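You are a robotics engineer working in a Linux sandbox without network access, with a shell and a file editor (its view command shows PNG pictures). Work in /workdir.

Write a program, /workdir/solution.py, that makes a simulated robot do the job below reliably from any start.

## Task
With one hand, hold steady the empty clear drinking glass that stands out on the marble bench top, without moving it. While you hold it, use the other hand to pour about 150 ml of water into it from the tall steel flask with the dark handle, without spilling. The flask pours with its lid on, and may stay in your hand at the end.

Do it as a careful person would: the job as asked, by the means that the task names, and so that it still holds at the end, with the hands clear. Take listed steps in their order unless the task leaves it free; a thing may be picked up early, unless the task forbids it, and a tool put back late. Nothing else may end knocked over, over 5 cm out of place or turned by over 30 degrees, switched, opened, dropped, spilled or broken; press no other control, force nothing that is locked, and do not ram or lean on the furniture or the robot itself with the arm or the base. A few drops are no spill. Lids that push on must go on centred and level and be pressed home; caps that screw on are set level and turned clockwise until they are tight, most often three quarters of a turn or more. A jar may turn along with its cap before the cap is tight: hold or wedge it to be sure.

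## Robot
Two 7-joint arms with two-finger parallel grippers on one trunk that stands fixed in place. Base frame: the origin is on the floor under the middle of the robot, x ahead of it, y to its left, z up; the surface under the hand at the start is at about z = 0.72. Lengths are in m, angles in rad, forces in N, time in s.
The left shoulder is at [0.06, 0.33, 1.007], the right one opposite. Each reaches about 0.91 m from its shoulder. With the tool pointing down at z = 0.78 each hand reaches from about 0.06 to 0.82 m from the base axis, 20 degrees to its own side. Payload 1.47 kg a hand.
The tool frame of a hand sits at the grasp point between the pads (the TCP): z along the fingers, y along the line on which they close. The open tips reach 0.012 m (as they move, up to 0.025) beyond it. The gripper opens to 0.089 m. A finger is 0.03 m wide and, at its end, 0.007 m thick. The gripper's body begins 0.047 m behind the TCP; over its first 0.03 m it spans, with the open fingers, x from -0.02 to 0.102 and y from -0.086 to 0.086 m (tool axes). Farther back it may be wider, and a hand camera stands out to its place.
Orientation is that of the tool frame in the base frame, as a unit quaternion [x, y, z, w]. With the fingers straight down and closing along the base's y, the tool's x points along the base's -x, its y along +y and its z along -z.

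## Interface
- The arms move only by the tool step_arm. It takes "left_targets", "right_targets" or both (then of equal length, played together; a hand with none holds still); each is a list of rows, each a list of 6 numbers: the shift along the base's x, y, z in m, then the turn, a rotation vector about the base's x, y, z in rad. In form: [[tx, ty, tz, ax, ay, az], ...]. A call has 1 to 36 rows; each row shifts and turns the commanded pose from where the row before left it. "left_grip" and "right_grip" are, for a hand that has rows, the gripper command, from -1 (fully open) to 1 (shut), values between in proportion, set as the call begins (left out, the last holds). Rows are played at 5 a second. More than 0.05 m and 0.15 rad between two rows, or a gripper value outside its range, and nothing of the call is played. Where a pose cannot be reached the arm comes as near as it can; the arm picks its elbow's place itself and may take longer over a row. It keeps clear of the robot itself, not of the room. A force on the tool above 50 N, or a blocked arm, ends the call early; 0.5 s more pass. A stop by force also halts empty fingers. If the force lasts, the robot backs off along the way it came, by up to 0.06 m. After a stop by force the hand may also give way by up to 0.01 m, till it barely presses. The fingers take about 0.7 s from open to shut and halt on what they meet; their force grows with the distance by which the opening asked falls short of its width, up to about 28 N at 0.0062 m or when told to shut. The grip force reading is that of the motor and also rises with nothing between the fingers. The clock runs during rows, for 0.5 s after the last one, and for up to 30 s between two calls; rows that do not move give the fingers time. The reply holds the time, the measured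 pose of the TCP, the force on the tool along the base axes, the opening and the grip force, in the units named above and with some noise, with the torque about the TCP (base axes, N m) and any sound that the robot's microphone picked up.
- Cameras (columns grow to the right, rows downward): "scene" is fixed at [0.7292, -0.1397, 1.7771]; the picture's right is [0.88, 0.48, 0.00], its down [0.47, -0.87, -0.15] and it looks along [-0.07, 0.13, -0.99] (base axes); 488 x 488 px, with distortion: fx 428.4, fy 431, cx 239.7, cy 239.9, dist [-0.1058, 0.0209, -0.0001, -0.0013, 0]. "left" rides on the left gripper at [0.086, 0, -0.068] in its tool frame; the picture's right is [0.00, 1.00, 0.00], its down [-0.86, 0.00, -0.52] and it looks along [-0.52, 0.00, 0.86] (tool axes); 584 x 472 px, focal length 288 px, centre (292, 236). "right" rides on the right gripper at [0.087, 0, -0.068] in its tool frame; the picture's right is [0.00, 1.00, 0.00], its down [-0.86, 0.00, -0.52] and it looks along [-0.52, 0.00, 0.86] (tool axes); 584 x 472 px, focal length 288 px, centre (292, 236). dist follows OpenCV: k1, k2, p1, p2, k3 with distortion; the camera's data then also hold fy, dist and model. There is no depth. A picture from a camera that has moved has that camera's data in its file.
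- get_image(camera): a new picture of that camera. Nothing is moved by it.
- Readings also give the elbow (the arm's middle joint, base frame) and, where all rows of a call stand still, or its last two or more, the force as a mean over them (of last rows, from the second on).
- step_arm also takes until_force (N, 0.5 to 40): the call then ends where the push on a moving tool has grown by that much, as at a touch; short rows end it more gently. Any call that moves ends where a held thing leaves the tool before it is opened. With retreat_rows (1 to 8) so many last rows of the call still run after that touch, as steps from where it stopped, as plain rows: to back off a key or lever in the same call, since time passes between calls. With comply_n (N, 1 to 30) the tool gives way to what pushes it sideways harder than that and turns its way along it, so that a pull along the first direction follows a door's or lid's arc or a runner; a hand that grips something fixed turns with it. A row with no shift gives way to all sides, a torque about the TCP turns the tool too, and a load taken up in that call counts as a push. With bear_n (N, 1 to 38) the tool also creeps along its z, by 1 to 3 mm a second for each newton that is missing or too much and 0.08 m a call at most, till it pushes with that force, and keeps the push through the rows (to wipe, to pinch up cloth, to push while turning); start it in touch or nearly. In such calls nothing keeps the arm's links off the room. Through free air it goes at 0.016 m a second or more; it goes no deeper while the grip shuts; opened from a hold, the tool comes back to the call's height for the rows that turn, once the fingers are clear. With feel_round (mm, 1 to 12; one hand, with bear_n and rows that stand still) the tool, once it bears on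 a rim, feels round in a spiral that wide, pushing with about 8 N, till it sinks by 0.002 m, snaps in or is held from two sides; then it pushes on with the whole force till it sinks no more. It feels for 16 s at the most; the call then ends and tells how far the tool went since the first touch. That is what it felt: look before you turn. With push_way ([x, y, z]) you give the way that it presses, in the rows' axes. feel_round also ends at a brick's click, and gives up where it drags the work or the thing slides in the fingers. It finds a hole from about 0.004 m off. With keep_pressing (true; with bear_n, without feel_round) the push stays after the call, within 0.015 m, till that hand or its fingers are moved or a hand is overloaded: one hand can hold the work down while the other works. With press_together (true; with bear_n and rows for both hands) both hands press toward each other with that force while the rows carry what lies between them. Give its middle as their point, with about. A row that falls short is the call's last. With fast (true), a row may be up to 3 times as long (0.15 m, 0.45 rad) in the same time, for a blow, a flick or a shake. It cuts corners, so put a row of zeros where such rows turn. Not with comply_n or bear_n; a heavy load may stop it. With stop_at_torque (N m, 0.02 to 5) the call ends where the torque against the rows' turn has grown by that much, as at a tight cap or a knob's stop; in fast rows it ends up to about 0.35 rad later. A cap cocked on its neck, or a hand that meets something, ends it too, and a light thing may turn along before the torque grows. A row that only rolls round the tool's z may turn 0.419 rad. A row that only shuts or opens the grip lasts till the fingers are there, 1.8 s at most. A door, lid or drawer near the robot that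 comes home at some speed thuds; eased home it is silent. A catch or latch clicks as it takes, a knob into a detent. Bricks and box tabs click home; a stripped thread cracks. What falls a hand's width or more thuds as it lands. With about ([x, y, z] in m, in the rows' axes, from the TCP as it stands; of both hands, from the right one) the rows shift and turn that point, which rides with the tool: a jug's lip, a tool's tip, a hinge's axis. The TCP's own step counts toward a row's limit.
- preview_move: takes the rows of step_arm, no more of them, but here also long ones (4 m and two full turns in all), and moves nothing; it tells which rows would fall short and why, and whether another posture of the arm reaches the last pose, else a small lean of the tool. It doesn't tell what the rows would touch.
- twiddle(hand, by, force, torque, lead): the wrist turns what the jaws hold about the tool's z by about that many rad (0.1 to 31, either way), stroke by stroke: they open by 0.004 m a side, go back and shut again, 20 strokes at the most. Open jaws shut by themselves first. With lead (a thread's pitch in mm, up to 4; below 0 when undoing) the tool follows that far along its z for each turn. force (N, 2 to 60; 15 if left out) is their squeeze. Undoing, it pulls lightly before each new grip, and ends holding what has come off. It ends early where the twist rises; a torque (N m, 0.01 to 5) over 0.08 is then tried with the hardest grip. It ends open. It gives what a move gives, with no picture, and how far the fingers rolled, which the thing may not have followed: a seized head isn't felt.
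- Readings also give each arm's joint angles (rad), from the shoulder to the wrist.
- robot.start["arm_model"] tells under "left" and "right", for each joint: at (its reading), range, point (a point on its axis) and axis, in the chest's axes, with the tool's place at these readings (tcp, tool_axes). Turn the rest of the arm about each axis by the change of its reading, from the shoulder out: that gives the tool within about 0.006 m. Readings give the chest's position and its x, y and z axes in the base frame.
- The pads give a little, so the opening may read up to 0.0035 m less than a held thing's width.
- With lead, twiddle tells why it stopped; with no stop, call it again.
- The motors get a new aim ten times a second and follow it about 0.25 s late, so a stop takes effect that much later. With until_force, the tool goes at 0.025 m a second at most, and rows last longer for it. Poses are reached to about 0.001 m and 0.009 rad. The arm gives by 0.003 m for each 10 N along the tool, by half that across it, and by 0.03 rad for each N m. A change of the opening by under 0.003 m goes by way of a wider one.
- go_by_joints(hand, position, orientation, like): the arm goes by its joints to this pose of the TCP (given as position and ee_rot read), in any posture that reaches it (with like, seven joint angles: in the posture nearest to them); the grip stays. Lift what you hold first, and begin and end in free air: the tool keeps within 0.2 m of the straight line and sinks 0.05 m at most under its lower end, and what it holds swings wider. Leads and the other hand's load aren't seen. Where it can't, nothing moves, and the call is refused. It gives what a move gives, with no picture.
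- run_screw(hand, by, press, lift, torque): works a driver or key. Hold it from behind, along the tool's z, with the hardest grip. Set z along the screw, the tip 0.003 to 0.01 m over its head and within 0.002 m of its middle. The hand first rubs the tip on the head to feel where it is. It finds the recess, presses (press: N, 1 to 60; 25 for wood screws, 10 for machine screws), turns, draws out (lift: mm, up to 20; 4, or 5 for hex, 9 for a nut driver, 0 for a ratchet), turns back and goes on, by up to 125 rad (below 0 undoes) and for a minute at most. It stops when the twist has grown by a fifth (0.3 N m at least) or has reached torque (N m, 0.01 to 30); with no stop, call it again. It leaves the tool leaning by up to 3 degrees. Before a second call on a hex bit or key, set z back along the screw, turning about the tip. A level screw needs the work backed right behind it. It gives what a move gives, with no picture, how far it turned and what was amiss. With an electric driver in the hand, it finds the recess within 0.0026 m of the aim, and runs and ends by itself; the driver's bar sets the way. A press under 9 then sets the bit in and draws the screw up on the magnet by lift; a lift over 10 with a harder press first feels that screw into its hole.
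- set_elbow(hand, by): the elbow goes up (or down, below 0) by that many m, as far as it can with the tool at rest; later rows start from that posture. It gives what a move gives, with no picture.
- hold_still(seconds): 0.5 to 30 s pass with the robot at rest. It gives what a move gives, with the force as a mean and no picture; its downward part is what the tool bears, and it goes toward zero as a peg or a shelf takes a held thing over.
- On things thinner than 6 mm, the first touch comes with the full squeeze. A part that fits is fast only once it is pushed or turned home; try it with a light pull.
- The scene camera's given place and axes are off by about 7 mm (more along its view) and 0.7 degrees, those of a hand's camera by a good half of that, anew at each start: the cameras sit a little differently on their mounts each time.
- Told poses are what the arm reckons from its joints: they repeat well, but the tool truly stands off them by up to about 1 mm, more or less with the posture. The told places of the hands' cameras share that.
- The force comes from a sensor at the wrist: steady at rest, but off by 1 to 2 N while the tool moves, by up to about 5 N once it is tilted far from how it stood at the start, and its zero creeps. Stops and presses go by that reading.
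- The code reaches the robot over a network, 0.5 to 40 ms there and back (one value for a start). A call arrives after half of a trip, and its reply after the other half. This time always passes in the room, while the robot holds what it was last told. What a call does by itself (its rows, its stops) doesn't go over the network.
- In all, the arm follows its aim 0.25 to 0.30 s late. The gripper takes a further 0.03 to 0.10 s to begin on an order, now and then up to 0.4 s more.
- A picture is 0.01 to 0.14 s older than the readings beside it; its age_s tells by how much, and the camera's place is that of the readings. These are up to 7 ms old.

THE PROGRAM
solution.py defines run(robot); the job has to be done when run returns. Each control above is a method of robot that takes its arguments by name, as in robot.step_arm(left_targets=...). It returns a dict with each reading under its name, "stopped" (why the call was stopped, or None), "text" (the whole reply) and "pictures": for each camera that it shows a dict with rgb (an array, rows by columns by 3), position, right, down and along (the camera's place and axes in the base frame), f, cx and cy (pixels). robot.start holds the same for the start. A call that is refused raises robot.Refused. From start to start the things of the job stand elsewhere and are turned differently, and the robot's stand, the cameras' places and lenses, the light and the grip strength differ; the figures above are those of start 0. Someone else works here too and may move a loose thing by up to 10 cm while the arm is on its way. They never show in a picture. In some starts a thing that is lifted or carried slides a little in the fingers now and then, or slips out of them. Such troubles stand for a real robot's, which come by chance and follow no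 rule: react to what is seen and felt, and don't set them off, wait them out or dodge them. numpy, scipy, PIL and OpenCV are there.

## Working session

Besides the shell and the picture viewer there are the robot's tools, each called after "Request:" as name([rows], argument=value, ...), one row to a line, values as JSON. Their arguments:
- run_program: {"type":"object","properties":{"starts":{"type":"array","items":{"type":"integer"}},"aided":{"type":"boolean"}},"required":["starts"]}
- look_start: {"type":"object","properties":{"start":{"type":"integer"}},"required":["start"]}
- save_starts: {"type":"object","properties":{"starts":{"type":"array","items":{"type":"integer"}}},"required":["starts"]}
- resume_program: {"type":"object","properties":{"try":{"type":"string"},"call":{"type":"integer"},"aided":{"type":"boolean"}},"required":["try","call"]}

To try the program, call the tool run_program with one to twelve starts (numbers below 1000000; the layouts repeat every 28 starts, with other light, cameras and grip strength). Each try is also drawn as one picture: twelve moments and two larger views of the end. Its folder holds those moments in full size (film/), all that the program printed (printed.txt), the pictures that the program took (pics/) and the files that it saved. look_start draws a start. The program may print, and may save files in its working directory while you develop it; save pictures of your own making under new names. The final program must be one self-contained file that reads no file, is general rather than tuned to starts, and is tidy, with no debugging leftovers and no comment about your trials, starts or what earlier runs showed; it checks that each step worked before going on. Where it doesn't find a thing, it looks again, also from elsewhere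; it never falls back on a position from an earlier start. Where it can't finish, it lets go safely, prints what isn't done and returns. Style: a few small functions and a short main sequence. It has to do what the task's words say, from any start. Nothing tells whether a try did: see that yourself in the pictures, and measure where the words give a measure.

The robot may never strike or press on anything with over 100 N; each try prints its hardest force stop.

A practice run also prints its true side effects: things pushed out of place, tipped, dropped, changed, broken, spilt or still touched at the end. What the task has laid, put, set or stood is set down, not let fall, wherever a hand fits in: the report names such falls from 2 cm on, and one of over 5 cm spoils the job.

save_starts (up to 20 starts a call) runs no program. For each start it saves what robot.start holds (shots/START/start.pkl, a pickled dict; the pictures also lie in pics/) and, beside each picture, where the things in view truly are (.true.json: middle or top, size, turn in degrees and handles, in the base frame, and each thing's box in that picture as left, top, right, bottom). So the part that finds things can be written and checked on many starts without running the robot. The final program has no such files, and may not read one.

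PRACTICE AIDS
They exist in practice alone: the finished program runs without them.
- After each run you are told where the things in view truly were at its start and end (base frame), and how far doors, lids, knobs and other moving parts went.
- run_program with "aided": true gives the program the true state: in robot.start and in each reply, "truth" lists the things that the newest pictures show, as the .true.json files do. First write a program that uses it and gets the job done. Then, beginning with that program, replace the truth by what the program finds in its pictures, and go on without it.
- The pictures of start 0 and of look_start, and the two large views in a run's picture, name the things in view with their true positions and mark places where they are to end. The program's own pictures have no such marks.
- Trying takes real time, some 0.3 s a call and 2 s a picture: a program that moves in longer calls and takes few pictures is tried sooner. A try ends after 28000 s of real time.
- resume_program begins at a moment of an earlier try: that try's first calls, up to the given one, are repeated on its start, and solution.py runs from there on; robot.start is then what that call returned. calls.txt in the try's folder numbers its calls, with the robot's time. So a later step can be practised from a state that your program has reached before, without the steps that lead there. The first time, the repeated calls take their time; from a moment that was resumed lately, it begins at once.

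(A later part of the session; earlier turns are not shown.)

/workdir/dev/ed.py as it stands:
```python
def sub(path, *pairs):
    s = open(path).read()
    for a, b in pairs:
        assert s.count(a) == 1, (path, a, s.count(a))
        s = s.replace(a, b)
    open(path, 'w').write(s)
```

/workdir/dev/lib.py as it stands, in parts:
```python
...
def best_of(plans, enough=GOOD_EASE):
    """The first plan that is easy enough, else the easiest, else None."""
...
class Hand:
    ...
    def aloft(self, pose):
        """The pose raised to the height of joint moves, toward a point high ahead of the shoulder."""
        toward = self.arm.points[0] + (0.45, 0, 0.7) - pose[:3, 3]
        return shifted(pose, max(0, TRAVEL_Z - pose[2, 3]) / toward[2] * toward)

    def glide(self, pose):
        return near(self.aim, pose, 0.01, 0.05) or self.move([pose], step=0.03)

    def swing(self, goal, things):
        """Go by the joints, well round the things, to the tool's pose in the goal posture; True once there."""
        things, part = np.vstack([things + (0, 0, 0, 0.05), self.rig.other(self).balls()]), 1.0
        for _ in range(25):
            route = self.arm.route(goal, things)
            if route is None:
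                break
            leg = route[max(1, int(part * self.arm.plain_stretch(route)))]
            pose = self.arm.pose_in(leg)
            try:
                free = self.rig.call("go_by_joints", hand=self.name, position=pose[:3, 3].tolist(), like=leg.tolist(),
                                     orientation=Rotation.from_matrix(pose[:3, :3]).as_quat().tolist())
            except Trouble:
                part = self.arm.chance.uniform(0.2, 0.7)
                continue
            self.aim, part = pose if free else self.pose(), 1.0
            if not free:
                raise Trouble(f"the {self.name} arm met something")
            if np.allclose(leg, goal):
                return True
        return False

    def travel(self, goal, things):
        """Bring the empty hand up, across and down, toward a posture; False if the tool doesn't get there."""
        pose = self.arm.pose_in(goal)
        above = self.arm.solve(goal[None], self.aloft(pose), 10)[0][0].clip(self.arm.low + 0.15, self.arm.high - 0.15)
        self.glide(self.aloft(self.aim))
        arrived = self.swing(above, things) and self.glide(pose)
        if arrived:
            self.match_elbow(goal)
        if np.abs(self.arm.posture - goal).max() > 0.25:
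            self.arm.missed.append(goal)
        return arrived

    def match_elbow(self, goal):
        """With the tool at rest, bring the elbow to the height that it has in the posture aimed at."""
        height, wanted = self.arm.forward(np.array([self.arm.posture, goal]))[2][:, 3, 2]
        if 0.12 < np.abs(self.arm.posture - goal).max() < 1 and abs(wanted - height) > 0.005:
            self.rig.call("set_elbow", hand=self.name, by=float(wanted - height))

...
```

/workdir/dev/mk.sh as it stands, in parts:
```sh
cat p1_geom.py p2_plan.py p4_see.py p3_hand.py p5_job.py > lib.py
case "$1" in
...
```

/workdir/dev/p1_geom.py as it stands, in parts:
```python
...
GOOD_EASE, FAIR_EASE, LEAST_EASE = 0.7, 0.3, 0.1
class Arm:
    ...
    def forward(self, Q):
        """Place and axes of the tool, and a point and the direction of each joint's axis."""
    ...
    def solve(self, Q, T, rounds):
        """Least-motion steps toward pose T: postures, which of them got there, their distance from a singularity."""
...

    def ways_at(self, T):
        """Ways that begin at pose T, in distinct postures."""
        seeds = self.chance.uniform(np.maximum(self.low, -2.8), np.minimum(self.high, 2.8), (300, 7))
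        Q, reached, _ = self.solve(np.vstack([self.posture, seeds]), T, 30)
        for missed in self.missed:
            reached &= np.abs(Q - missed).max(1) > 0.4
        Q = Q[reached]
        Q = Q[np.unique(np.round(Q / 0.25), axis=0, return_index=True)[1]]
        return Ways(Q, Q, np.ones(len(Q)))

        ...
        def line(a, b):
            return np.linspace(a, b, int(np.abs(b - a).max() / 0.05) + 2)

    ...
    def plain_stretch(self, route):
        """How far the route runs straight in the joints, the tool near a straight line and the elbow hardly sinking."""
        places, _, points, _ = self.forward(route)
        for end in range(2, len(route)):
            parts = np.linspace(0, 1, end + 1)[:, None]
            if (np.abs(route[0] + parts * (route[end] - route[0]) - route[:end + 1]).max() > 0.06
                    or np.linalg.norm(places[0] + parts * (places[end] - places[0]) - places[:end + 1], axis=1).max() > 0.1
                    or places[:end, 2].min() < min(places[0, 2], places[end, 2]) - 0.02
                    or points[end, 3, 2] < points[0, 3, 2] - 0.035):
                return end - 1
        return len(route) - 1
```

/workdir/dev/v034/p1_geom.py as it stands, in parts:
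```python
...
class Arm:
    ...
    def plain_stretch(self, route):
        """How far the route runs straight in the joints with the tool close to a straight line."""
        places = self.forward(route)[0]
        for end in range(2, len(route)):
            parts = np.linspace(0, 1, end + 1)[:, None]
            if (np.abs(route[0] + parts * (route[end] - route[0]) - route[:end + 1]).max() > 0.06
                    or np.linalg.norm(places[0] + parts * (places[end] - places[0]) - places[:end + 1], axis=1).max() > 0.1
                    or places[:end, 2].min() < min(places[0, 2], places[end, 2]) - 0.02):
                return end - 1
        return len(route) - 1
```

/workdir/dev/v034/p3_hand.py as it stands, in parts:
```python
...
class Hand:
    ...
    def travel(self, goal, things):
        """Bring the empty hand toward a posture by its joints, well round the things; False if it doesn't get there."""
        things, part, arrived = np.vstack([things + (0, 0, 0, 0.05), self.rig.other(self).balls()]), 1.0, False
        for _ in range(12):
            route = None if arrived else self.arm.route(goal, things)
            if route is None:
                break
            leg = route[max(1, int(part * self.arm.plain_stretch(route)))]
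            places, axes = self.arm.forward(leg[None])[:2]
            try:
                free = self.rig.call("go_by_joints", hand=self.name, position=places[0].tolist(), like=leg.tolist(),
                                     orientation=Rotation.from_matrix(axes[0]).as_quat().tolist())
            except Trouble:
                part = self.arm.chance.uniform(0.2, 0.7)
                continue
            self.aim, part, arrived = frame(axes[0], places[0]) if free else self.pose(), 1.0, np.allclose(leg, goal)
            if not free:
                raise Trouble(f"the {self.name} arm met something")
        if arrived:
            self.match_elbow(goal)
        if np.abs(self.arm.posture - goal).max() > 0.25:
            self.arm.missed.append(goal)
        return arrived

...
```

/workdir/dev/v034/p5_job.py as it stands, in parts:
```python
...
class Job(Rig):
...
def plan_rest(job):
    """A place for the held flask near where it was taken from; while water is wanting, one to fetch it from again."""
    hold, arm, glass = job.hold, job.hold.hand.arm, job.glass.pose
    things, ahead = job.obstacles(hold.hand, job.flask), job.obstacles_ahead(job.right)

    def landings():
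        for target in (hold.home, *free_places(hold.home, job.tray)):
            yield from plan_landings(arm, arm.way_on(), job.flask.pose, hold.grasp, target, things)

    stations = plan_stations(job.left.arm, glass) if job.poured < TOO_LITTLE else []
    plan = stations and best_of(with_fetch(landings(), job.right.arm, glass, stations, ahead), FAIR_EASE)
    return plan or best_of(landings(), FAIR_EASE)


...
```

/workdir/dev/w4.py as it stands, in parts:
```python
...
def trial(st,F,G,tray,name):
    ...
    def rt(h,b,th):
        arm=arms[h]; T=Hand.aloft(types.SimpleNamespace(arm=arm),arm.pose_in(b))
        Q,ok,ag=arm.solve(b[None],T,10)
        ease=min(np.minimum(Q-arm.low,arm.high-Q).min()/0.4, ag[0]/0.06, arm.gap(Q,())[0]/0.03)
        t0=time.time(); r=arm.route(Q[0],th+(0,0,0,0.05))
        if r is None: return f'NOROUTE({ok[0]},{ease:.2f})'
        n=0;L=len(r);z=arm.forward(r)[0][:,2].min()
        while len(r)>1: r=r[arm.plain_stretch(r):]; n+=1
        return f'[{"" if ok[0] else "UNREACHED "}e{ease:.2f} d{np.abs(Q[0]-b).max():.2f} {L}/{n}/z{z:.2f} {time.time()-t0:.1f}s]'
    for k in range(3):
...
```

```bash
cd /workdir/dev; export OMP_NUM_THREADS=1 OPENBLAS_NUM_THREADS=1; python3 - <<'EOF'
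from ed import sub
sub('p1_geom.py',
 ('''        """How far the route runs straight in the joints, the tool near a straight line and the elbow hardly sinking."""
        places, _, points, _ = self.forward(route)
''','''        """How far the route runs straight in the joints with the tool close to a straight line."""
        places = self.forward(route)[0]
'''),
 ('''                    or places[:end, 2].min() < min(places[0, 2], places[end, 2]) - 0.02
                    or points[end, 3, 2] < points[0, 3, 2] - 0.035):
''','''                    or places[:end, 2].min() < min(places[0, 2], places[end, 2]) - 0.02):
'''),
 ('''    def ways_at(self, T):''','''    def elbow_up(self, posture, T):
        """A posture at pose T that is akin to the given one, but with the elbow high and no joint at a stop."""
        low, high = self.low + 0.2, self.high - 0.2
        low[1], high[1] = -0.8, 0.8
        for _ in range(15):
            posture = self.solve(posture.clip(low, high)[None], T, 2)[0][0]
        return posture

    def ways_at(self, T):'''))
sub('p3_hand.py',("        for _ in range(25):\n            route","        for _ in range(12):\n            route"),
 ('''        above = self.arm.solve(goal[None], self.aloft(pose), 10)[0][0].clip(self.arm.low + 0.15, self.arm.high - 0.15)
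        self.glide(self.aloft(self.aim))
        arrived = self.swing(above, things) and self.glide(pose)
''','''        self.glide(self.aloft(self.aim))
        arrived = self.swing(self.arm.elbow_up(goal, self.aloft(pose)), things) and self.glide(pose)
'''),
 ("np.abs(self.arm.posture - goal).max() < 1 and", "np.abs(self.arm.posture - goal).max() < 1.3 and"))
sub('w4.py',("Q,ok,ag=arm.solve(b[None],T,10)","Q,ok,ag=arm.solve(arm.elbow_up(b,T)[None],T,0)"),("d{np.abs(Q[0]-b).max():.2f}","d{np.abs(Q[0]-b).max():.2f} q2 {b[1]:.2f}>{Q[0,1]:.2f}"))
EOF
sh mk.sh dev; awk 'length>125' lib.py; python3 w4.py 0 > o0.txt & python3 w4.py 1 > o1.txt; wait; sort -n o0.txt o1.txt | grep -o '\[[eU][^]]*\]\|NOROUTE[^ ]*' | sort -t' ' -k2 | tail -40
```

```text
[e1.81 d0.41 q2 -0.77>-0.81 28/2/z1.25 0.0s]
[e1.24 d0.42 q2 0.10>-0.14 71/2/z1.25 0.0s]
[e0.87 d0.42 q2 1.13>0.88 81/2/z1.23 0.0s]
[e1.29 d0.43 q2 0.13>-0.10 69/2/z1.25 0.0s]
[e0.82 d0.43 q2 0.40>0.34 60/4/z1.25 0.1s]
[e0.43 d0.44 q2 0.38>0.15 69/2/z1.25 0.0s]
[e0.81 d0.44 q2 0.38>0.33 60/4/z1.25 0.1s]
[e1.93 d0.48 q2 -1.06>-0.91 26/2/z1.24 0.0s]
[e1.58 d0.48 q2 -1.25>-0.80 29/1/z1.25 0.0s]
[e1.36 d0.48 q2 0.20>-0.09 63/2/z1.25 0.0s]
[e1.24 d0.49 q2 -1.01>-0.85 58/2/z1.25 0.0s]
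[e1.65 d0.49 q2 -1.28>-0.80 23/1/z1.25 0.0s]
[e1.11 d0.49 q2 0.90>0.81 69/4/z1.21 0.2s]
[e1.65 d0.50 q2 -1.29>-0.80 23/1/z1.25 0.0s]
[e1.50 d0.54 q2 -0.29>-0.42 33/2/z1.25 0.0s]
[e1.34 d0.54 q2 0.12>-0.20 30/1/z1.25 0.0s]
[e0.91 d0.55 q2 0.93>0.71 58/2/z1.21 0.0s]
[e1.58 d0.55 q2 1.35>0.80 52/3/z1.21 0.1s]
[e1.29 d0.56 q2 1.31>0.80 62/3/z1.22 0.0s]
[e1.03 d0.57 q2 -0.63>-0.62 40/1/z1.25 0.0s]
[e2.16 d0.57 q2 -1.12>-0.91 35/1/z1.23 0.0s]
[e2.18 d0.57 q2 -1.13>-0.90 35/2/z1.23 0.0s]
[e1.11 d0.57 q2 0.49>0.44 56/3/z1.21 0.0s]
[e1.35 d0.58 q2 -0.29>-0.40 35/2/z1.25 0.0s]
[e1.35 d0.58 q2 -0.30>-0.40 35/2/z1.25 0.0s]
[e2.11 d0.60 q2 -1.14>-0.94 36/2/z1.23 0.0s]
[e1.58 d0.60 q2 -1.40>-0.80 23/1/z1.25 0.0s]
[e1.31 d0.62 q2 -0.14>-0.33 34/2/z1.25 0.0s]
[e1.29 d0.62 q2 -0.22>-0.35 35/2/z1.25 0.0s]
[e1.58 d0.63 q2 1.43>0.80 50/4/z1.22 0.0s]
[e1.65 d0.64 q2 -1.41>-0.80 23/1/z1.25 0.0s]
[e0.46 d0.66 q2 0.49>-0.01 39/2/z1.25 0.0s]
[e1.07 d0.76 q2 -0.06>-0.27 36/2/z1.25 0.0s]
[e1.04 d0.79 q2 0.35>0.33 107/3/z1.21 0.2s]
[e0.87 d0.79 q2 1.47>0.92 80/2/z1.22 0.0s]
[e1.47 d0.79 q2 1.48>0.81 83/2/z1.21 0.1s]
[e0.87 d0.80 q2 1.47>0.92 80/2/z1.22 0.0s]
[e1.27 d0.87 q2 -1.37>-0.97 62/2/z1.24 0.0s]
[e1.03 d0.88 q2 0.13>-0.23 36/2/z1.25 0.0s]
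[e0.96 d0.97 q2 0.02>-0.25 38/2/z1.25 0.0s]
```

```bash
cd /workdir/dev; sort -n o0.txt o1.txt | grep -E 'UNREACH|NOROUTE|FAIL|e0\.[0-3]|e-'
```

```text
(no output)
```

Request:
run_program(starts=[2084,2093,2074,2091,2081,2082,2076,2078,2088,2096,2085,2079])

```text
start 2084: the program ran to its end; ended at 309 s after 153 calls; force stops 0; side effects: none; picture: runs/039_start2084/film.png
truly, at the start (base frame, m): drinking glass middle [0.719, 0.081, 0.79], turned -90.0 degrees; steel flask middle [0.833, -0.154, 0.866], turned 55.0 degrees
truly, at the end (base frame, m): drinking glass middle [0.719, 0.08, 0.79], turned -91.0 degrees; steel flask middle [0.425, -0.352, 0.866], turned -17.0 degrees; flask lid middle [0.41, -0.347, 1.012], turned -17.0 degrees; white tray middle [0.73, 0.088, 0.729], turned -90.0 degrees
[106] !! step_arm stopped in row 23 (left hand): the arm was blocked; the commanded pose is now the measured []
[309] Poured about 149 ml.
worst miss 5; plans: Shiftr0.14 Shiftl0.45 Fetchr0.80

start 2093: the program ran to its end; ended at 188 s after 126 calls; force stops 0; side effects: none; picture: runs/039_start2093/film.png
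truly, at the start (base frame, m): drinking glass middle [0.736, -0.117, 0.79], turned -90.0 degrees; steel flask middle [0.66, -0.349, 0.866], turned -74.0 degrees; flask lid middle [0.656, -0.334, 1.012], turned -74.0 degrees
truly, at the end (base frame, m): drinking glass middle [0.736, -0.118, 0.79], turned -90.0 degrees; steel flask middle [0.663, -0.339, 0.866], turned -73.0 degrees; flask lid middle [0.658, -0.325, 1.012], turned -73.0 degrees; white tray middle [0.747, -0.11, 0.729], turned -90.0 degrees
[188] Poured about 138 ml.
worst miss 3; plans: Fetchr0.41

start 2074: the program ran to its end; ended at 184 s after 115 calls; force stops 0; side effects: none; picture: runs/039_start2074/film.png
truly, at the start (base frame, m): drinking glass middle [0.786, 0.131, 0.79], turned -90.0 degrees; steel flask middle [0.758, -0.174, 0.866], turned -148.0 degrees; flask lid middle [0.771, -0.166, 1.012], turned -148.0 degrees
truly, at the end (base frame, m): drinking glass middle [0.785, 0.129, 0.79], turned -90.0 degrees; steel flask middle [0.731, -0.45, 0.866], turned -152.0 degrees; flask lid middle [0.745, -0.443, 1.012], turned -152.0 degrees; white tray middle [0.797, 0.138, 0.729], turned -90.0 degrees
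[184] Poured about 138 ml.
worst miss 3; plans: Fetchr0.70

start 2091: the program ran to its end; ended at 258 s after 160 calls; force stops 0; side effects: none; picture: runs/039_start2091/film.png
truly, at the start (base frame, m): drinking glass middle [0.773, 0.031, 0.79], turned -90.0 degrees; steel flask middle [0.611, -0.27, 0.866], turned -87.0 degrees; flask lid middle [0.61, -0.254, 1.012], turned -87.0 degrees
truly, at the end (base frame, m): drinking glass middle [0.772, 0.032, 0.79], turned -90.0 degrees; steel flask middle [0.588, -0.287, 0.866], turned -77.0 degrees; flask lid middle [0.584, -0.272, 1.012], turned -77.0 degrees; white tray middle [0.784, 0.038, 0.729], turned -90.0 degrees
[26] !! set_elbow  []
[26] elbow right off 0.83 -> 2.70 goal [ 0.79 -1.36 -0.86  2.77 -1.81  0.53  1.02] was [-0.   -0.81 -0.4   2.87 -0.99 -0.3   0.59] elbows [[-0.119, -0.35, 1.244], [0.179, -0.105, 1.161], [-0.107, -0.5
[258] Poured about 149 ml.
worst miss 3; plans: Shiftr0.57 Shiftr0.61 Fetchr0.51

start 2081: the program ran to its end; ended at 250 s after 149 calls; force stops 0; side effects: none; picture: runs/039_start2081/film.png
truly, at the start (base frame, m): drinking glass middle [0.608, 0.031, 0.79], turned -90.0 degrees; steel flask middle [0.785, -0.258, 0.866], turned 55.0 degrees
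truly, at the end (base frame, m): drinking glass middle [0.608, 0.031, 0.79], turned -90.0 degrees; steel flask middle [0.432, -0.357, 0.866], turned -18.0 degrees; flask lid middle [0.418, -0.352, 1.012], turned -18.0 degrees; white tray middle [0.619, 0.038, 0.729], turned -90.0 degrees
[250] Poured about 145 ml.
worst miss 3; plans: Shiftr0.68 Fetchr0.65

start 2082: the program ran to its end; ended at 245 s after 143 calls; force stops 0; side effects: none; picture: runs/039_start2082/film.png
truly, at the start (base frame, m): drinking glass middle [0.536, 0.081, 0.79], turned -90.0 degrees; steel flask middle [0.567, -0.316, 0.866], turned 44.0 degrees; flask lid middle [0.556, -0.327, 1.012], turned 44.0 degrees; white tray middle [0.547, 0.088, 0.729], turned -90.0 degrees
truly, at the end (base frame, m): drinking glass middle [0.536, 0.081, 0.79], turned -90.0 degrees; steel flask middle [0.429, -0.358, 0.866], turned -18.0 degrees; flask lid middle [0.414, -0.353, 1.012], turned -18.0 degrees; white tray middle [0.547, 0.088, 0.729], turned -90.0 degrees
[245] Poured about 141 ml.
worst miss 4; plans: Shiftl0.62 Fetchr0.66

start 2076: the program ran to its end; ended at 260 s after 167 calls; force stops 0; side effects: none; picture: runs/039_start2076/film.png
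truly, at the start (base frame, m): drinking glass middle [0.511, 0.081, 0.79], turned -90.0 degrees; steel flask middle [0.664, -0.286, 0.866], turned -177.0 degrees; flask lid middle [0.679, -0.285, 1.012], turned -177.0 degrees; white tray middle [0.522, 0.088, 0.729], turned -90.0 degrees
truly, at the end (base frame, m): drinking glass middle [0.51, 0.082, 0.79], turned -90.0 degrees; steel flask middle [0.652, -0.364, 0.866], turned 177.0 degrees; flask lid middle [0.667, -0.365, 1.012], turned 177.0 degrees; white tray middle [0.522, 0.088, 0.729], turned -90.0 degrees
[260] Poured about 166 ml.
worst miss 3; plans: Fetchr0.12 Shiftr0.80 Fetchr0.74

start 2078: the program ran to its end; ended at 246 s after 146 calls; force stops 0; side effects: none; picture: runs/039_start2078/film.png
truly, at the start (base frame, m): drinking glass middle [0.643, 0.081, 0.79], turned -90.0 degrees; steel flask middle [0.628, -0.168, 0.866], turned 114.0 degrees; flask lid middle [0.634, -0.182, 1.012], turned 114.0 degrees
truly, at the end (base frame, m): drinking glass middle [0.643, 0.081, 0.79], turned -90.0 degrees; steel flask middle [0.729, -0.442, 0.866], turned 179.0 degrees; flask lid middle [0.745, -0.442, 1.012], turned 179.0 degrees; white tray middle [0.654, 0.088, 0.729], turned -90.0 degrees
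[246] Poured about 146 ml.
worst miss 3; plans: Shiftr0.58 Fetchr0.58

start 2088: the program ran to its end; ended at 245 s after 147 calls; force stops 0; side effects: none; picture: runs/039_start2088/film.png
truly, at the start (base frame, m): drinking glass middle [0.686, 0.041, 0.79], turned -90.0 degrees; steel flask middle [0.7, -0.232, 0.866], turned 41.0 degrees; flask lid middle [0.688, -0.242, 1.012], turned 41.0 degrees
truly, at the end (base frame, m): drinking glass middle [0.686, 0.041, 0.79], turned -90.0 degrees; steel flask middle [0.51, -0.199, 0.866], turned -17.0 degrees; flask lid middle [0.495, -0.195, 1.012], turned -17.0 degrees; white tray middle [0.697, 0.048, 0.729], turned -90.0 degrees
[246] Poured about 160 ml.
worst miss 4; plans: Shiftl0.70 Fetchr0.82

start 2096: the program ran to its end; ended at 185 s after 127 calls; force stops 0; side effects: none; picture: runs/039_start2096/film.png
truly, at the start (base frame, m): drinking glass middle [0.67, 0.031, 0.79], turned -90.0 degrees; steel flask middle [0.644, -0.332, 0.866], turned -74.0 degrees; flask lid middle [0.64, -0.317, 1.012], turned -74.0 degrees
truly, at the end (base frame, m): drinking glass middle [0.67, 0.029, 0.79], turned -91.0 degrees; steel flask middle [0.646, -0.327, 0.866], turned -77.0 degrees; flask lid middle [0.643, -0.312, 1.012], turned -77.0 degrees; white tray middle [0.681, 0.038, 0.729], turned -90.0 degrees
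[185] Poured about 146 ml.
worst miss 3; plans: Fetchr0.70

start 2085: the program ran to its end; ended at 176 s after 115 calls; force stops 0; side effects: none; picture: runs/039_start2085/film.png
truly, at the start (base frame, m): drinking glass middle [0.736, -0.04, 0.79], turned -90.0 degrees; steel flask middle [0.607, -0.278, 0.866], turned -133.0 degrees; flask lid middle [0.617, -0.267, 1.012], turned -133.0 degrees
truly, at the end (base frame, m): drinking glass middle [0.736, -0.041, 0.79], turned -90.0 degrees; steel flask middle [0.573, -0.37, 0.866], turned -136.0 degrees; flask lid middle [0.584, -0.359, 1.012], turned -136.0 degrees; white tray middle [0.747, -0.033, 0.729], turned -90.0 degrees
[50] spot glass False (0.732,-0.030,0.724,y-0,t0.0)
[176] Poured about 150 ml.
worst miss 3; plans: Fetchr0.73

start 2079: the program ran to its end; ended at 179 s after 116 calls; force stops 0; side effects: none; picture: runs/039_start2079/film.png
truly, at the start (base frame, m): drinking glass middle [0.736, 0.071, 0.79], turned -90.0 degrees; steel flask middle [0.678, -0.246, 0.866], turned -72.0 degrees; flask lid middle [0.673, -0.231, 1.012], turned -72.0 degrees
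truly, at the end (base frame, m): drinking glass middle [0.735, 0.07, 0.79], turned -90.0 degrees; steel flask middle [0.677, -0.247, 0.866], turned -72.0 degrees; flask lid middle [0.672, -0.233, 1.012], turned -72.0 degrees; white tray middle [0.747, 0.078, 0.729], turned -90.0 degrees
[94] slide 19.1 m1.03 w 0.01
[167] slide 24.3 m1.13 w 0.01
[179] Poured about 143 ml.
worst miss 3; plans: Fetchr0.90
```

```bash
cd /workdir; for d in runs/039_*; do echo "== $d"; grep -E "\] (  leg|swing|travel|elbow|plan |  holds)" $d/verbose.txt | awk '/leg/ { if ($5>0.25) print; else n++; next } /swing/ { if ($4=="False") print; next } /travel/ { if ($6>0.12 || $4=="False") print; next } /holds up True/ {next} /elbow/ { if ($7>0.12) print; next} {print} END {print n, "legs on aim"}' | sed 's/elbows.*//' | cut -c1-190; done
```

```text
== runs/039_start2074
[7] plan Fetch right 0.70 way 105 0s
[20]   leg right off 0.35 [ 1.8   0.81 -1.55  1.59 -0.77  1.2   1.6 ] [ 0.59 -0.14  1.25]
5 legs on aim
== runs/039_start2076
[8] plan Fetch right 0.12 way 90 9s
[28]   holds up False Fetch right 0.06 way 90 was Fetch right 0.12 way 90
[28] plan Shift right 0.80 (0.660,-0.360,0.720,y-180,t0.0) sweep -4 5s
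[84] plan Fetch right 0.74 way 90 0s
12 legs on aim
== runs/039_start2078
[7] plan Shift right 0.58 (0.500,-0.280,0.720,y165,t0.0) sweep 51 4s
[20]   leg right off 2.93 [ 1.02 -0.66 -0.48  1.94  0.88  0.31 -2.14] [ 0.5  -0.18  1.47]
[79] plan Fetch right 0.58 way 90 0s
12 legs on aim
== runs/039_start2079
[9] plan Fetch right 0.90 way 120 0s
7 legs on aim
== runs/039_start2081
[7] plan Shift right 0.68 (0.420,-0.360,0.720,y-15,t0.0) sweep -70 6s
[77] plan Fetch right 0.65 way 120 1s
7 legs on aim
== runs/039_start2082
[8] plan Shift left 0.62 (0.420,-0.360,0.720,y-15,t0.0) sweep -58 5s
[73] plan Fetch right 0.66 way 120 0s
10 legs on aim
== runs/039_start2084
[9] plan Shift right 0.14 (0.420,-0.440,0.720,y-30,t0.0) sweep -84 36s
[54]   holds up False None was Shift right 0.14 (0.420,-0.440,0.720,y-30,t0.0) sweep -84
[54] plan Shift left 0.45 (0.420,-0.360,0.720,y-15,t0.0) sweep -69 14s
[132] plan Fetch right 0.80 way 120 0s
[143]   leg right off 0.54 [ 1.22 -0.8  -1.57  1.62  0.77  1.63 -1.61] [ 0.48 -0.48  1.25]
14 legs on aim
== runs/039_start2085
[8] plan Fetch right 0.73 way 90 0s
[63]   leg left off 0.26 [-0.6   0.03  1.19  1.58 -1.14  1.37 -2.05] [0.61 0.21 1.27]
6 legs on aim
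== runs/039_start2088
[7] plan Shift left 0.70 (0.500,-0.200,0.720,y-15,t0.0) sweep -55 3s
[20]   leg left off 0.26 [ 1.27  0.01 -0.83  1.76  1.39  0.43 -1.48] [0.64 0.02 1.25]
[21] elbow left off 0.26 -> 0.26 goal [ 1.18  0.35 -0.77  1.67  1.92  0.5  -1.82] was [ 0.98  0.3  -0.51  1.66  1.88  0.43 -1.86] 
[21] travel left True off 0.26
[72] plan Fetch right 0.82 way 120 0s
[81]   leg right off 0.35 [ 1.33 -0.8  -1.42  1.8   0.8   1.27 -1.62] [ 0.55 -0.37  1.25]
7 legs on aim
== runs/039_start2091
[8] plan Shift right 0.57 (0.580,-0.280,0.720,y-75,t0.0) sweep 11 5s
[20]   leg right off 1.06 [ 0.41 -0.94 -0.48  2.51 -0.88  0.32  0.36] [ 0.48 -0.39  1.25]
[26] elbow right off 0.83 -> 2.70 goal [ 0.79 -1.36 -0.86  2.77 -1.81  0.53  1.02] was [-0.   -0.81 -0.4   2.87 -0.99 -0.3   0.59] 
[26] travel right True off 2.70
[26]   holds up False None was Shift right 0.57 (0.580,-0.280,0.720,y-75,t0.0) sweep 11
[26] plan Shift right 0.61 (0.580,-0.280,0.720,y-75,t0.0) sweep 11 3s
[36]   leg right off 2.72 [-2.72  0.97  2.65  2.58 -0.92  0.2   0.54] [ 0.47 -0.36  1.25]
[38] elbow right off 2.61 -> 2.61 goal [-2.33  1.38  2.26  2.76 -1.81  0.55  0.99] was [-0.15 -0.72 -0.36  2.79 -1.27 -0.41  0.87] 
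[38] travel right True off 2.61
[85] plan Fetch right 0.51 way 90 1s
[129]   leg left off 0.44 [ 0.68 -0.01 -0.56  1.23 -0.74  1.02 -1.88] [0.64 0.38 1.44]
9 legs on aim
== runs/039_start2093
[8] plan Fetch right 0.41 way 75 1s
[20]   leg right off 3.00 [-0.78 -0.2   0.12  2.01 -1.   -0.37  0.14] [ 0.59 -0.57  1.33]
[23]   leg right off 1.75 [-0.99 -0.18  0.37  2.05  0.01 -0.71 -0.46] [ 0.52 -0.63  1.44]
[75] elbow left off 0.14 -> 0.14 goal [-0.63  0.35  1.27  1.97  0.08 -0.05  2.69] was [-0.62  0.34  1.28  1.97  0.23 -0.04  2.56] 
[75] travel left True off 0.14
8 legs on aim
== runs/039_start2096
[8] plan Fetch right 0.70 way 105 0s
[64]   leg left off 0.39 [ 0.5   0.05 -0.38  1.37 -0.82  1.12 -1.9 ] [0.66 0.39 1.33]
10 legs on aim
```

View /workdir/runs/039_start2078/film.png

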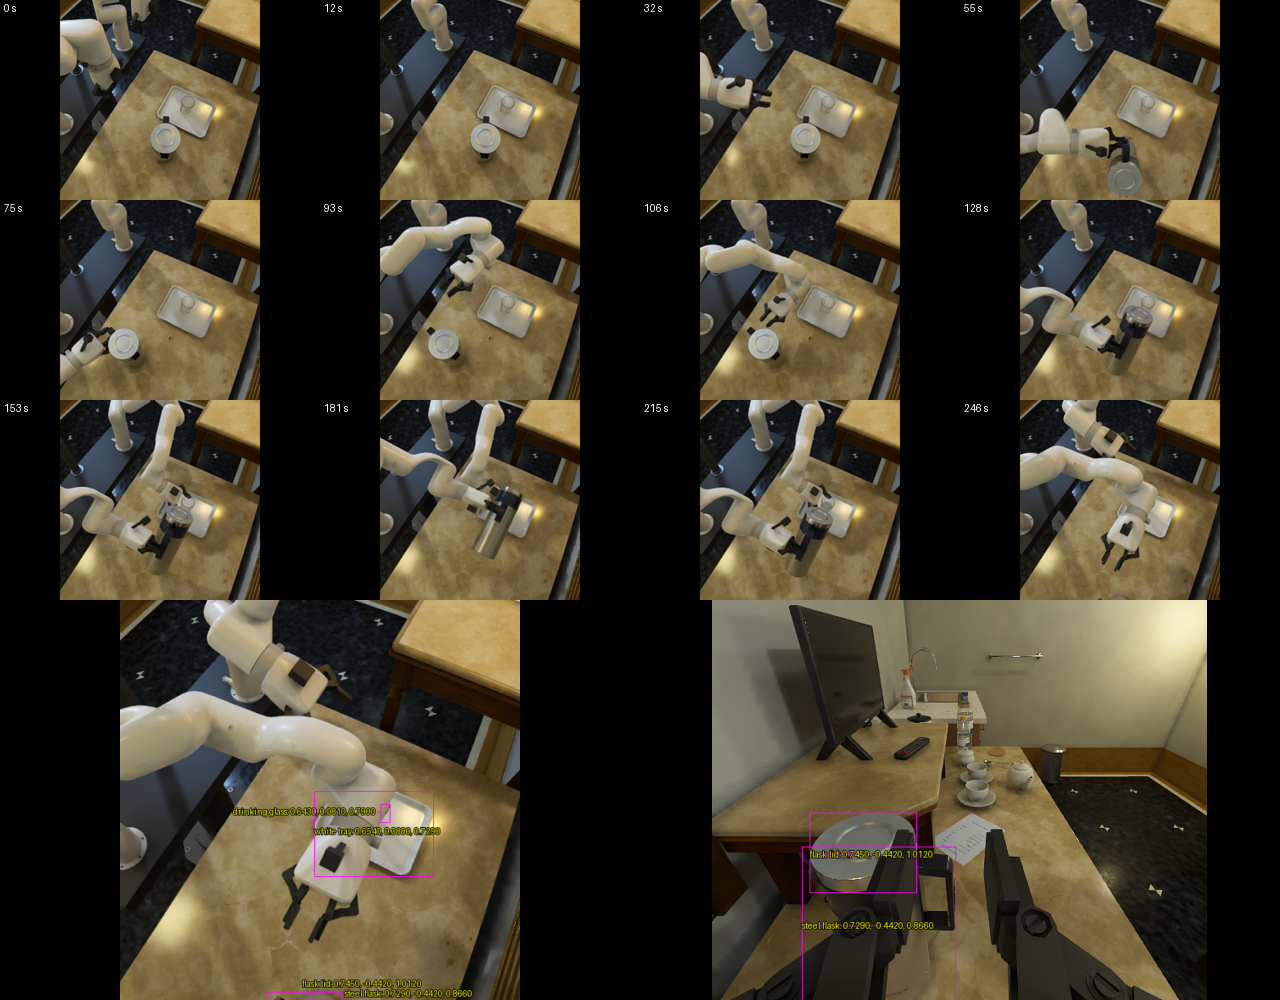

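```bash
cd /workdir; tail -25 runs/039_start2078/verbose.txt | cut -c1-200; tail -16 runs/039_start2074/verbose.txt | cut -c1-200
```

```text
[202] slide 2.1 m1.04 w 0.0099
[204]    move right True miss [1. 1. 1.] [ 0.1 -0.1 -0.1] q [ 1.53  0.3  -0.94  2.12 -2.24  0.79  1.21] stop 4:0.82 agil 0.109
[206] grams 1127
[206] tilt 85.61 seen 150 weighed 131
[208]    move right True miss [0. 1. 1.] [-0.1  0.   0.3] q [ 1.45  0.29 -0.9   2.21 -2.37  0.84  1.57] stop 4:0.69 agil 0.112
[209] grams 1104
[209] tilt 72.00 seen 146 weighed 155
[214]    move right True miss [0. 1. 0.] [-1.6  0.3 -0.1] q [ 1.24 -0.03 -0.99  2.44 -2.82  0.88  2.19] stop 4:0.23 agil 0.089
[215] open_to left 0.089 0.089 0.0 [0.2 0.  1. ]
[220]    move left True miss [-0.  0. -1.] [-0.1  0.2 -0.1] q [ 2.01 -0.85 -0.89  2.34 -1.77  1.37 -1.53] stop 3:0.82 agil 0.139
[220] slide 2.5 m1.17 w 0.0099
[227]    move right True miss [0. 2. 1.] [0.5 0.  0.5] q [ 0.53  1.18 -0.74  0.87 -0.87  1.52  1.36] stop 1:0.88 agil 0.049
[228] grams 1099
[232] !! step_arm stopped in row 18 (right hand): the force on the tool changed by as much as was asked; the []
[232]    move right False miss [ 1.  1. 38.] [ 0.2 -0.1  0.3] q [ 0.51  1.28 -0.71  0.84 -0.85  1.52  1.44] stop 1:0.78 agil 0.046
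[233]    move right True miss [-0. -0.  2.] [-0.1 -0.1  0. ] q [ 0.51  1.28 -0.71  0.84 -0.85  1.53  1.44] stop 1:0.77 agil 0.046
[235] grams 216
[235] lowered (0.748,-0.439,0.741,y-180,t27.9) grams 216
[235] slide 4.1 m1.14 w 0.0099
[239]    move right True miss [1. 1. 2.] [-0.1 -0.5 -0.2] q [ 0.82  1.04 -0.78  1.56 -0.86  1.36  2.24] stop 6:0.81 agil 0.103
[242] open_to right 0.034 0.0336 0.0 [ 0.4  0.4 -0.1]
[246]    move right True miss [-1.  0. -0.] [ 0.3  0.1 -0.2] q [ 0.98  0.86 -0.85  1.18 -0.9   1.75  1.79] stop 1:1.20 agil 0.077
[246] set down (0.740,-0.439,0.720,y-180,t0.0)
[246] stood Shift right 0.36 (0.740,-0.440,0.720,y-180,t0.0) sweep -90
[246] Poured about 146 ml.
[156]    move left True miss [ 1. -0. -1.] [0.1 0.3 0.1] q [-0.36 -0.06  0.67  2.02 -1.33  0.27 -1.65] stop 3:1.14 agil 0.052
[156] slide 4.3 m0.95 w 0.0099
[164]    move right True miss [ 0. -1.  1.] [0.2 0.4 0.4] q [ 1.11  1.52 -1.58  1.8  -0.05  0.35  1.08] stop 1:0.54 agil 0.118
[165] grams 1178
[169] !! step_arm stopped in row 19 (right hand): the force on the tool changed by as much as was asked; the []
[169]    move right False miss [-0. -2. 36.] [-0.   0.2  0.3] q [ 1.1   1.64 -1.52  1.8  -0.02  0.35  1.18] stop 1:0.42 agil 0.118
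[170]    move right True miss [-0. -0.  2.] [ 0.  -0.2 -0.1] q [ 1.1   1.64 -1.52  1.79 -0.02  0.35  1.18] stop 1:0.42 agil 0.118
[172] grams 251
[172] lowered (0.745,-0.439,0.739,y-150,t28.2) grams 251
[172] slide 2.6 m1.20 w 0.0099
[176]    move right True miss [-0.  0.  3.] [ 0.2 -0.7 -0.3] q [ 1.27  1.8  -1.41  2.19  0.26  0.11  1.6 ] stop 1:0.26 agil 0.126
[179] open_to right 0.034 0.0335 0.0 [ 0.6  0.3 -0.3]
[184]    move right True miss [-0.  1. -3.] [ 0.1 -0.2 -0.3] q [ 1.68  1.5  -1.84  2.31  0.11  0.41  1.2 ] stop 1:0.56 agil 0.134
[184] set down (0.739,-0.442,0.720,y-150,t0.0)
[184] stood Shift right 0.36 (0.740,-0.440,0.720,y-150,t0.0) sweep -75
[184] Poured about 138 ml.
```

```bash
cd /workdir/dev; export OMP_NUM_THREADS=1 OPENBLAS_NUM_THREADS=1; python3 - <<'EOF'
from ed import sub
sub('p5_job.py',("    return plan or best_of(landings(), FAIR_EASE)","    return plan or best_of(landings(), enough=0.4)"))
EOF
sh mk.sh dev fake.py
```

```text
(no output)
```

Request:
run_program(starts=[2102,2106,2113,2121,2110,2124])

```text
start 2102: the program ran to its end; ended at 492 s after 278 calls; force stops 0; side effects: none; picture: runs/040_start2102/film.png
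truly, at the start (base frame, m): drinking glass middle [0.786, 0.131, 0.79], turned -90.0 degrees; steel flask middle [0.758, -0.174, 0.866], turned -148.0 degrees; flask lid middle [0.771, -0.166, 1.012], turned -148.0 degrees; right dressing table drawer middle [0.632, 0.84, 0.946], slid to 0.0 (shut 0.0, open 0.28)
truly, at the end (base frame, m): drinking glass middle [0.785, 0.133, 0.79], turned -90.0 degrees; steel flask middle [0.732, -0.367, 0.866], turned -166.0 degrees; flask lid middle [0.747, -0.363, 1.012], turned -166.0 degrees; white tray middle [0.797, 0.138, 0.729], turned -90.0 degrees
truly, parts that move: right dressing table drawer slides from 0 (shut) to 280 (open) mm: 0 at the start, 0 to 0 on the way, 0 at the end; red key of the remote control slides from 0 (shut) to 1 (open) mm: -0 at the start, -0 to -0 on the way, -0 at the end
[13] FAKE flask [-0.094  0.003  0.   ]
[29] confirm flask 0 False (0.681,-0.159,0.720,y-147,t0.0) m0.27
[38] FAKE blind scene flask
[44] survey right flask True (0.762,-0.168,0.720,y-148,t0.0)
[87] FAKE glass [0.01  0.056 0.   ]
[112] confirm glass 1 False (0.803,0.190,0.724,y-0,t0.0) m0.46
[115] backed out glass True
[121] FAKE blind scene glass
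[125] survey left glass True (0.789,0.126,0.724,y-0,t0.0)
[207] Trouble: FAKE slip at 63.
[281] !! step_arm  ["right joints allow a turn about the tool's z of: [4.712, -1.396]"]
[281] Trouble: the glass could not be held.
[492] Poured about 153 ml.
worst miss 63; plans: Fetchr0.64 Fetchr0.70 Fetchr0.37 Fetchr0.35

start 2106: the program ran to its end; ended at 476 s after 285 calls; force stops 0; side effects: none; picture: runs/040_start2106/film.png
truly, at the start (base frame, m): drinking glass middle [0.643, 0.081, 0.79], turned -90.0 degrees; steel flask middle [0.628, -0.168, 0.866], turned 114.0 degrees; flask lid middle [0.634, -0.182, 1.012], turned 114.0 degrees
truly, at the end (base frame, m): drinking glass middle [0.643, 0.081, 0.79], turned -90.0 degrees; steel flask middle [0.41, -0.441, 0.866], turned 163.0 degrees; flask lid middle [0.425, -0.445, 1.012], turned 163.0 degrees; white tray middle [0.654, 0.088, 0.729], turned -90.0 degrees
[8] FAKE flask [0.057 0.026 0.   ]
[32] confirm flask 0 False (0.690,-0.155,0.720,y115,t0.0) m0.80
[39] FAKE blind scene flask
[45] survey right flask True (0.629,-0.178,0.720,y115,t0.0)
[151] FAKE glass [-0.027 -0.071  0.   ]
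[179] confirm glass 1 False (0.613,0.015,0.724,y-0,t0.0) m0.30
[182] backed out glass True
[264] Trouble: FAKE slip at 66.
[476] Poured about 146 ml.
worst miss 3; plans: Shiftr0.61 Shiftr0.61 Fetchr0.61 Fetchr0.72

start 2113: the program ran to its end; ended at 439 s after 253 calls; force stops 0; side effects: none; picture: runs/040_start2113/film.png
truly, at the start (base frame, m): drinking glass middle [0.736, -0.04, 0.79], turned -90.0 degrees; steel flask middle [0.606, -0.279, 0.866], turned -133.0 degrees; flask lid middle [0.617, -0.267, 1.012], turned -133.0 degrees
truly, at the end (base frame, m): drinking glass middle [0.736, -0.04, 0.79], turned -90.0 degrees; steel flask middle [0.658, -0.289, 0.866], turned -120.0 degrees; flask lid middle [0.665, -0.275, 1.012], turned -120.0 degrees; white tray middle [0.747, -0.033, 0.729], turned -90.0 degrees
[8] FAKE flask [0.079 0.014 0.   ]
[37] confirm flask 0 False (0.704,-0.255,0.720,y-133,t0.0) m0.31
[45] FAKE blind scene flask
[52] survey right flask True (0.616,-0.265,0.720,y-132,t0.0)
[110] FAKE glass [-0.066 -0.071  0.   ]
[136] confirm glass 1 False (0.681,-0.109,0.724,y-0,t0.0) m0.28
[140] backed out glass True
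[236] Trouble: FAKE slip at 55.
[439] Poured about 142 ml.
worst miss 3; plans: Fetchr0.77 Fetchr0.75 Fetchr0.74

start 2121: the program ran to its end; ended at 547 s after 301 calls; force stops 0; side effects: none; picture: runs/040_start2121/film.png
truly, at the start (base frame, m): drinking glass middle [0.736, -0.117, 0.79], turned -90.0 degrees; steel flask middle [0.66, -0.349, 0.866], turned -74.0 degrees; flask lid middle [0.656, -0.334, 1.012], turned -74.0 degrees
truly, at the end (base frame, m): drinking glass middle [0.736, -0.117, 0.79], turned -90.0 degrees; steel flask middle [0.668, -0.448, 0.866], turned -126.0 degrees; flask lid middle [0.677, -0.436, 1.012], turned -126.0 degrees; white tray middle [0.747, -0.11, 0.729], turned -90.0 degrees
[8] FAKE flask [-0.063  0.002  0.   ]
[76] FAKE glass [-0.003 -0.078  0.   ]
[76] Trouble: the glass could not be held.
[206] FAKE blind scene glass
[231] confirm glass 1 False (0.744,-0.203,0.724,y-0,t0.0) m0.33
[235] backed out glass True
[243] FAKE blind scene glass
[248] survey left glass True (0.740,-0.121,0.724,y-0,t0.0)
[335] Trouble: FAKE slip at 51.
[547] Poured about 150 ml.
worst miss 4; plans: Fetchr0.41 Fetchr0.41 Shiftr0.56 Fetchr0.52 Fetchr0.51

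start 2110: the program ran to its end; ended at 521 s after 305 calls; force stops 0; side effects: none; picture: runs/040_start2110/film.png
truly, at the start (base frame, m): drinking glass middle [0.536, 0.081, 0.79], turned -90.0 degrees; steel flask middle [0.567, -0.316, 0.866], turned 44.0 degrees; flask lid middle [0.556, -0.327, 1.012], turned 44.0 degrees
truly, at the end (base frame, m): drinking glass middle [0.536, 0.081, 0.79], turned -90.0 degrees; steel flask middle [0.432, -0.348, 0.866], turned -20.0 degrees; flask lid middle [0.417, -0.343, 1.012], turned -20.0 degrees; white tray middle [0.547, 0.088, 0.729], turned -90.0 degrees
[8] FAKE flask [-0.024  0.046  0.   ]
[176] FAKE glass [-0.023  0.082  0.   ]
[204] confirm glass 1 False (0.506,0.168,0.724,y-0,t0.0) m0.30
[207] backed out glass True
[214] spot glass False (0.506,0.168,0.724,y-0,t0.0)
[220] survey left glass True (0.535,0.082,0.724,y-0,t0.0)
[308] Trouble: FAKE slip at 74.
[379] spot glass False (0.537,0.082,0.724,y-0,t0.0)
[522] Poured about 153 ml.
worst miss 4; plans: Shiftl0.67 Shiftr0.73 Shiftl0.67 Fetchr0.71 Fetchr0.74

start 2124: the program ran to its end; ended at 490 s after 286 calls; force stops 0; side effects: none; picture: runs/040_start2124/film.png
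truly, at the start (base frame, m): drinking glass middle [0.67, 0.031, 0.79], turned -90.0 degrees; steel flask middle [0.644, -0.332, 0.866], turned -74.0 degrees; flask lid middle [0.64, -0.317, 1.012], turned -74.0 degrees
truly, at the end (base frame, m): drinking glass middle [0.669, 0.033, 0.79], turned -90.0 degrees; steel flask middle [0.659, -0.33, 0.866], turned -82.0 degrees; flask lid middle [0.657, -0.315, 1.012], turned -82.0 degrees; white tray middle [0.681, 0.038, 0.729], turned -90.0 degrees
[7] FAKE flask [-0.032  0.083  0.   ]
[23] confirm flask 0 False (0.608,-0.237,0.720,y-74,t0.0) m0.22
[34] FAKE blind scene flask
[40] survey right flask True (0.640,-0.318,0.720,y-74,t0.0)
[94] FAKE glass [0.098 0.004 0.   ]
[120] confirm glass 1 False (0.774,0.030,0.724,y-0,t0.0) m0.27
[124] backed out glass True
[134] FAKE blind scene glass
[138] survey left glass True (0.668,0.034,0.724,y-0,t0.0)
[228] Trouble: FAKE slip at 84.
[299] slide 42.4 m0.76 w 0.0099
[299] Trouble: the flask has slipped in the fingers.
[490] Poured about 145 ml.
worst miss 5; plans: Fetchr0.65 Fetchr0.83 Fetchr0.78 Fetchr0.82 Fetchr0.70
```

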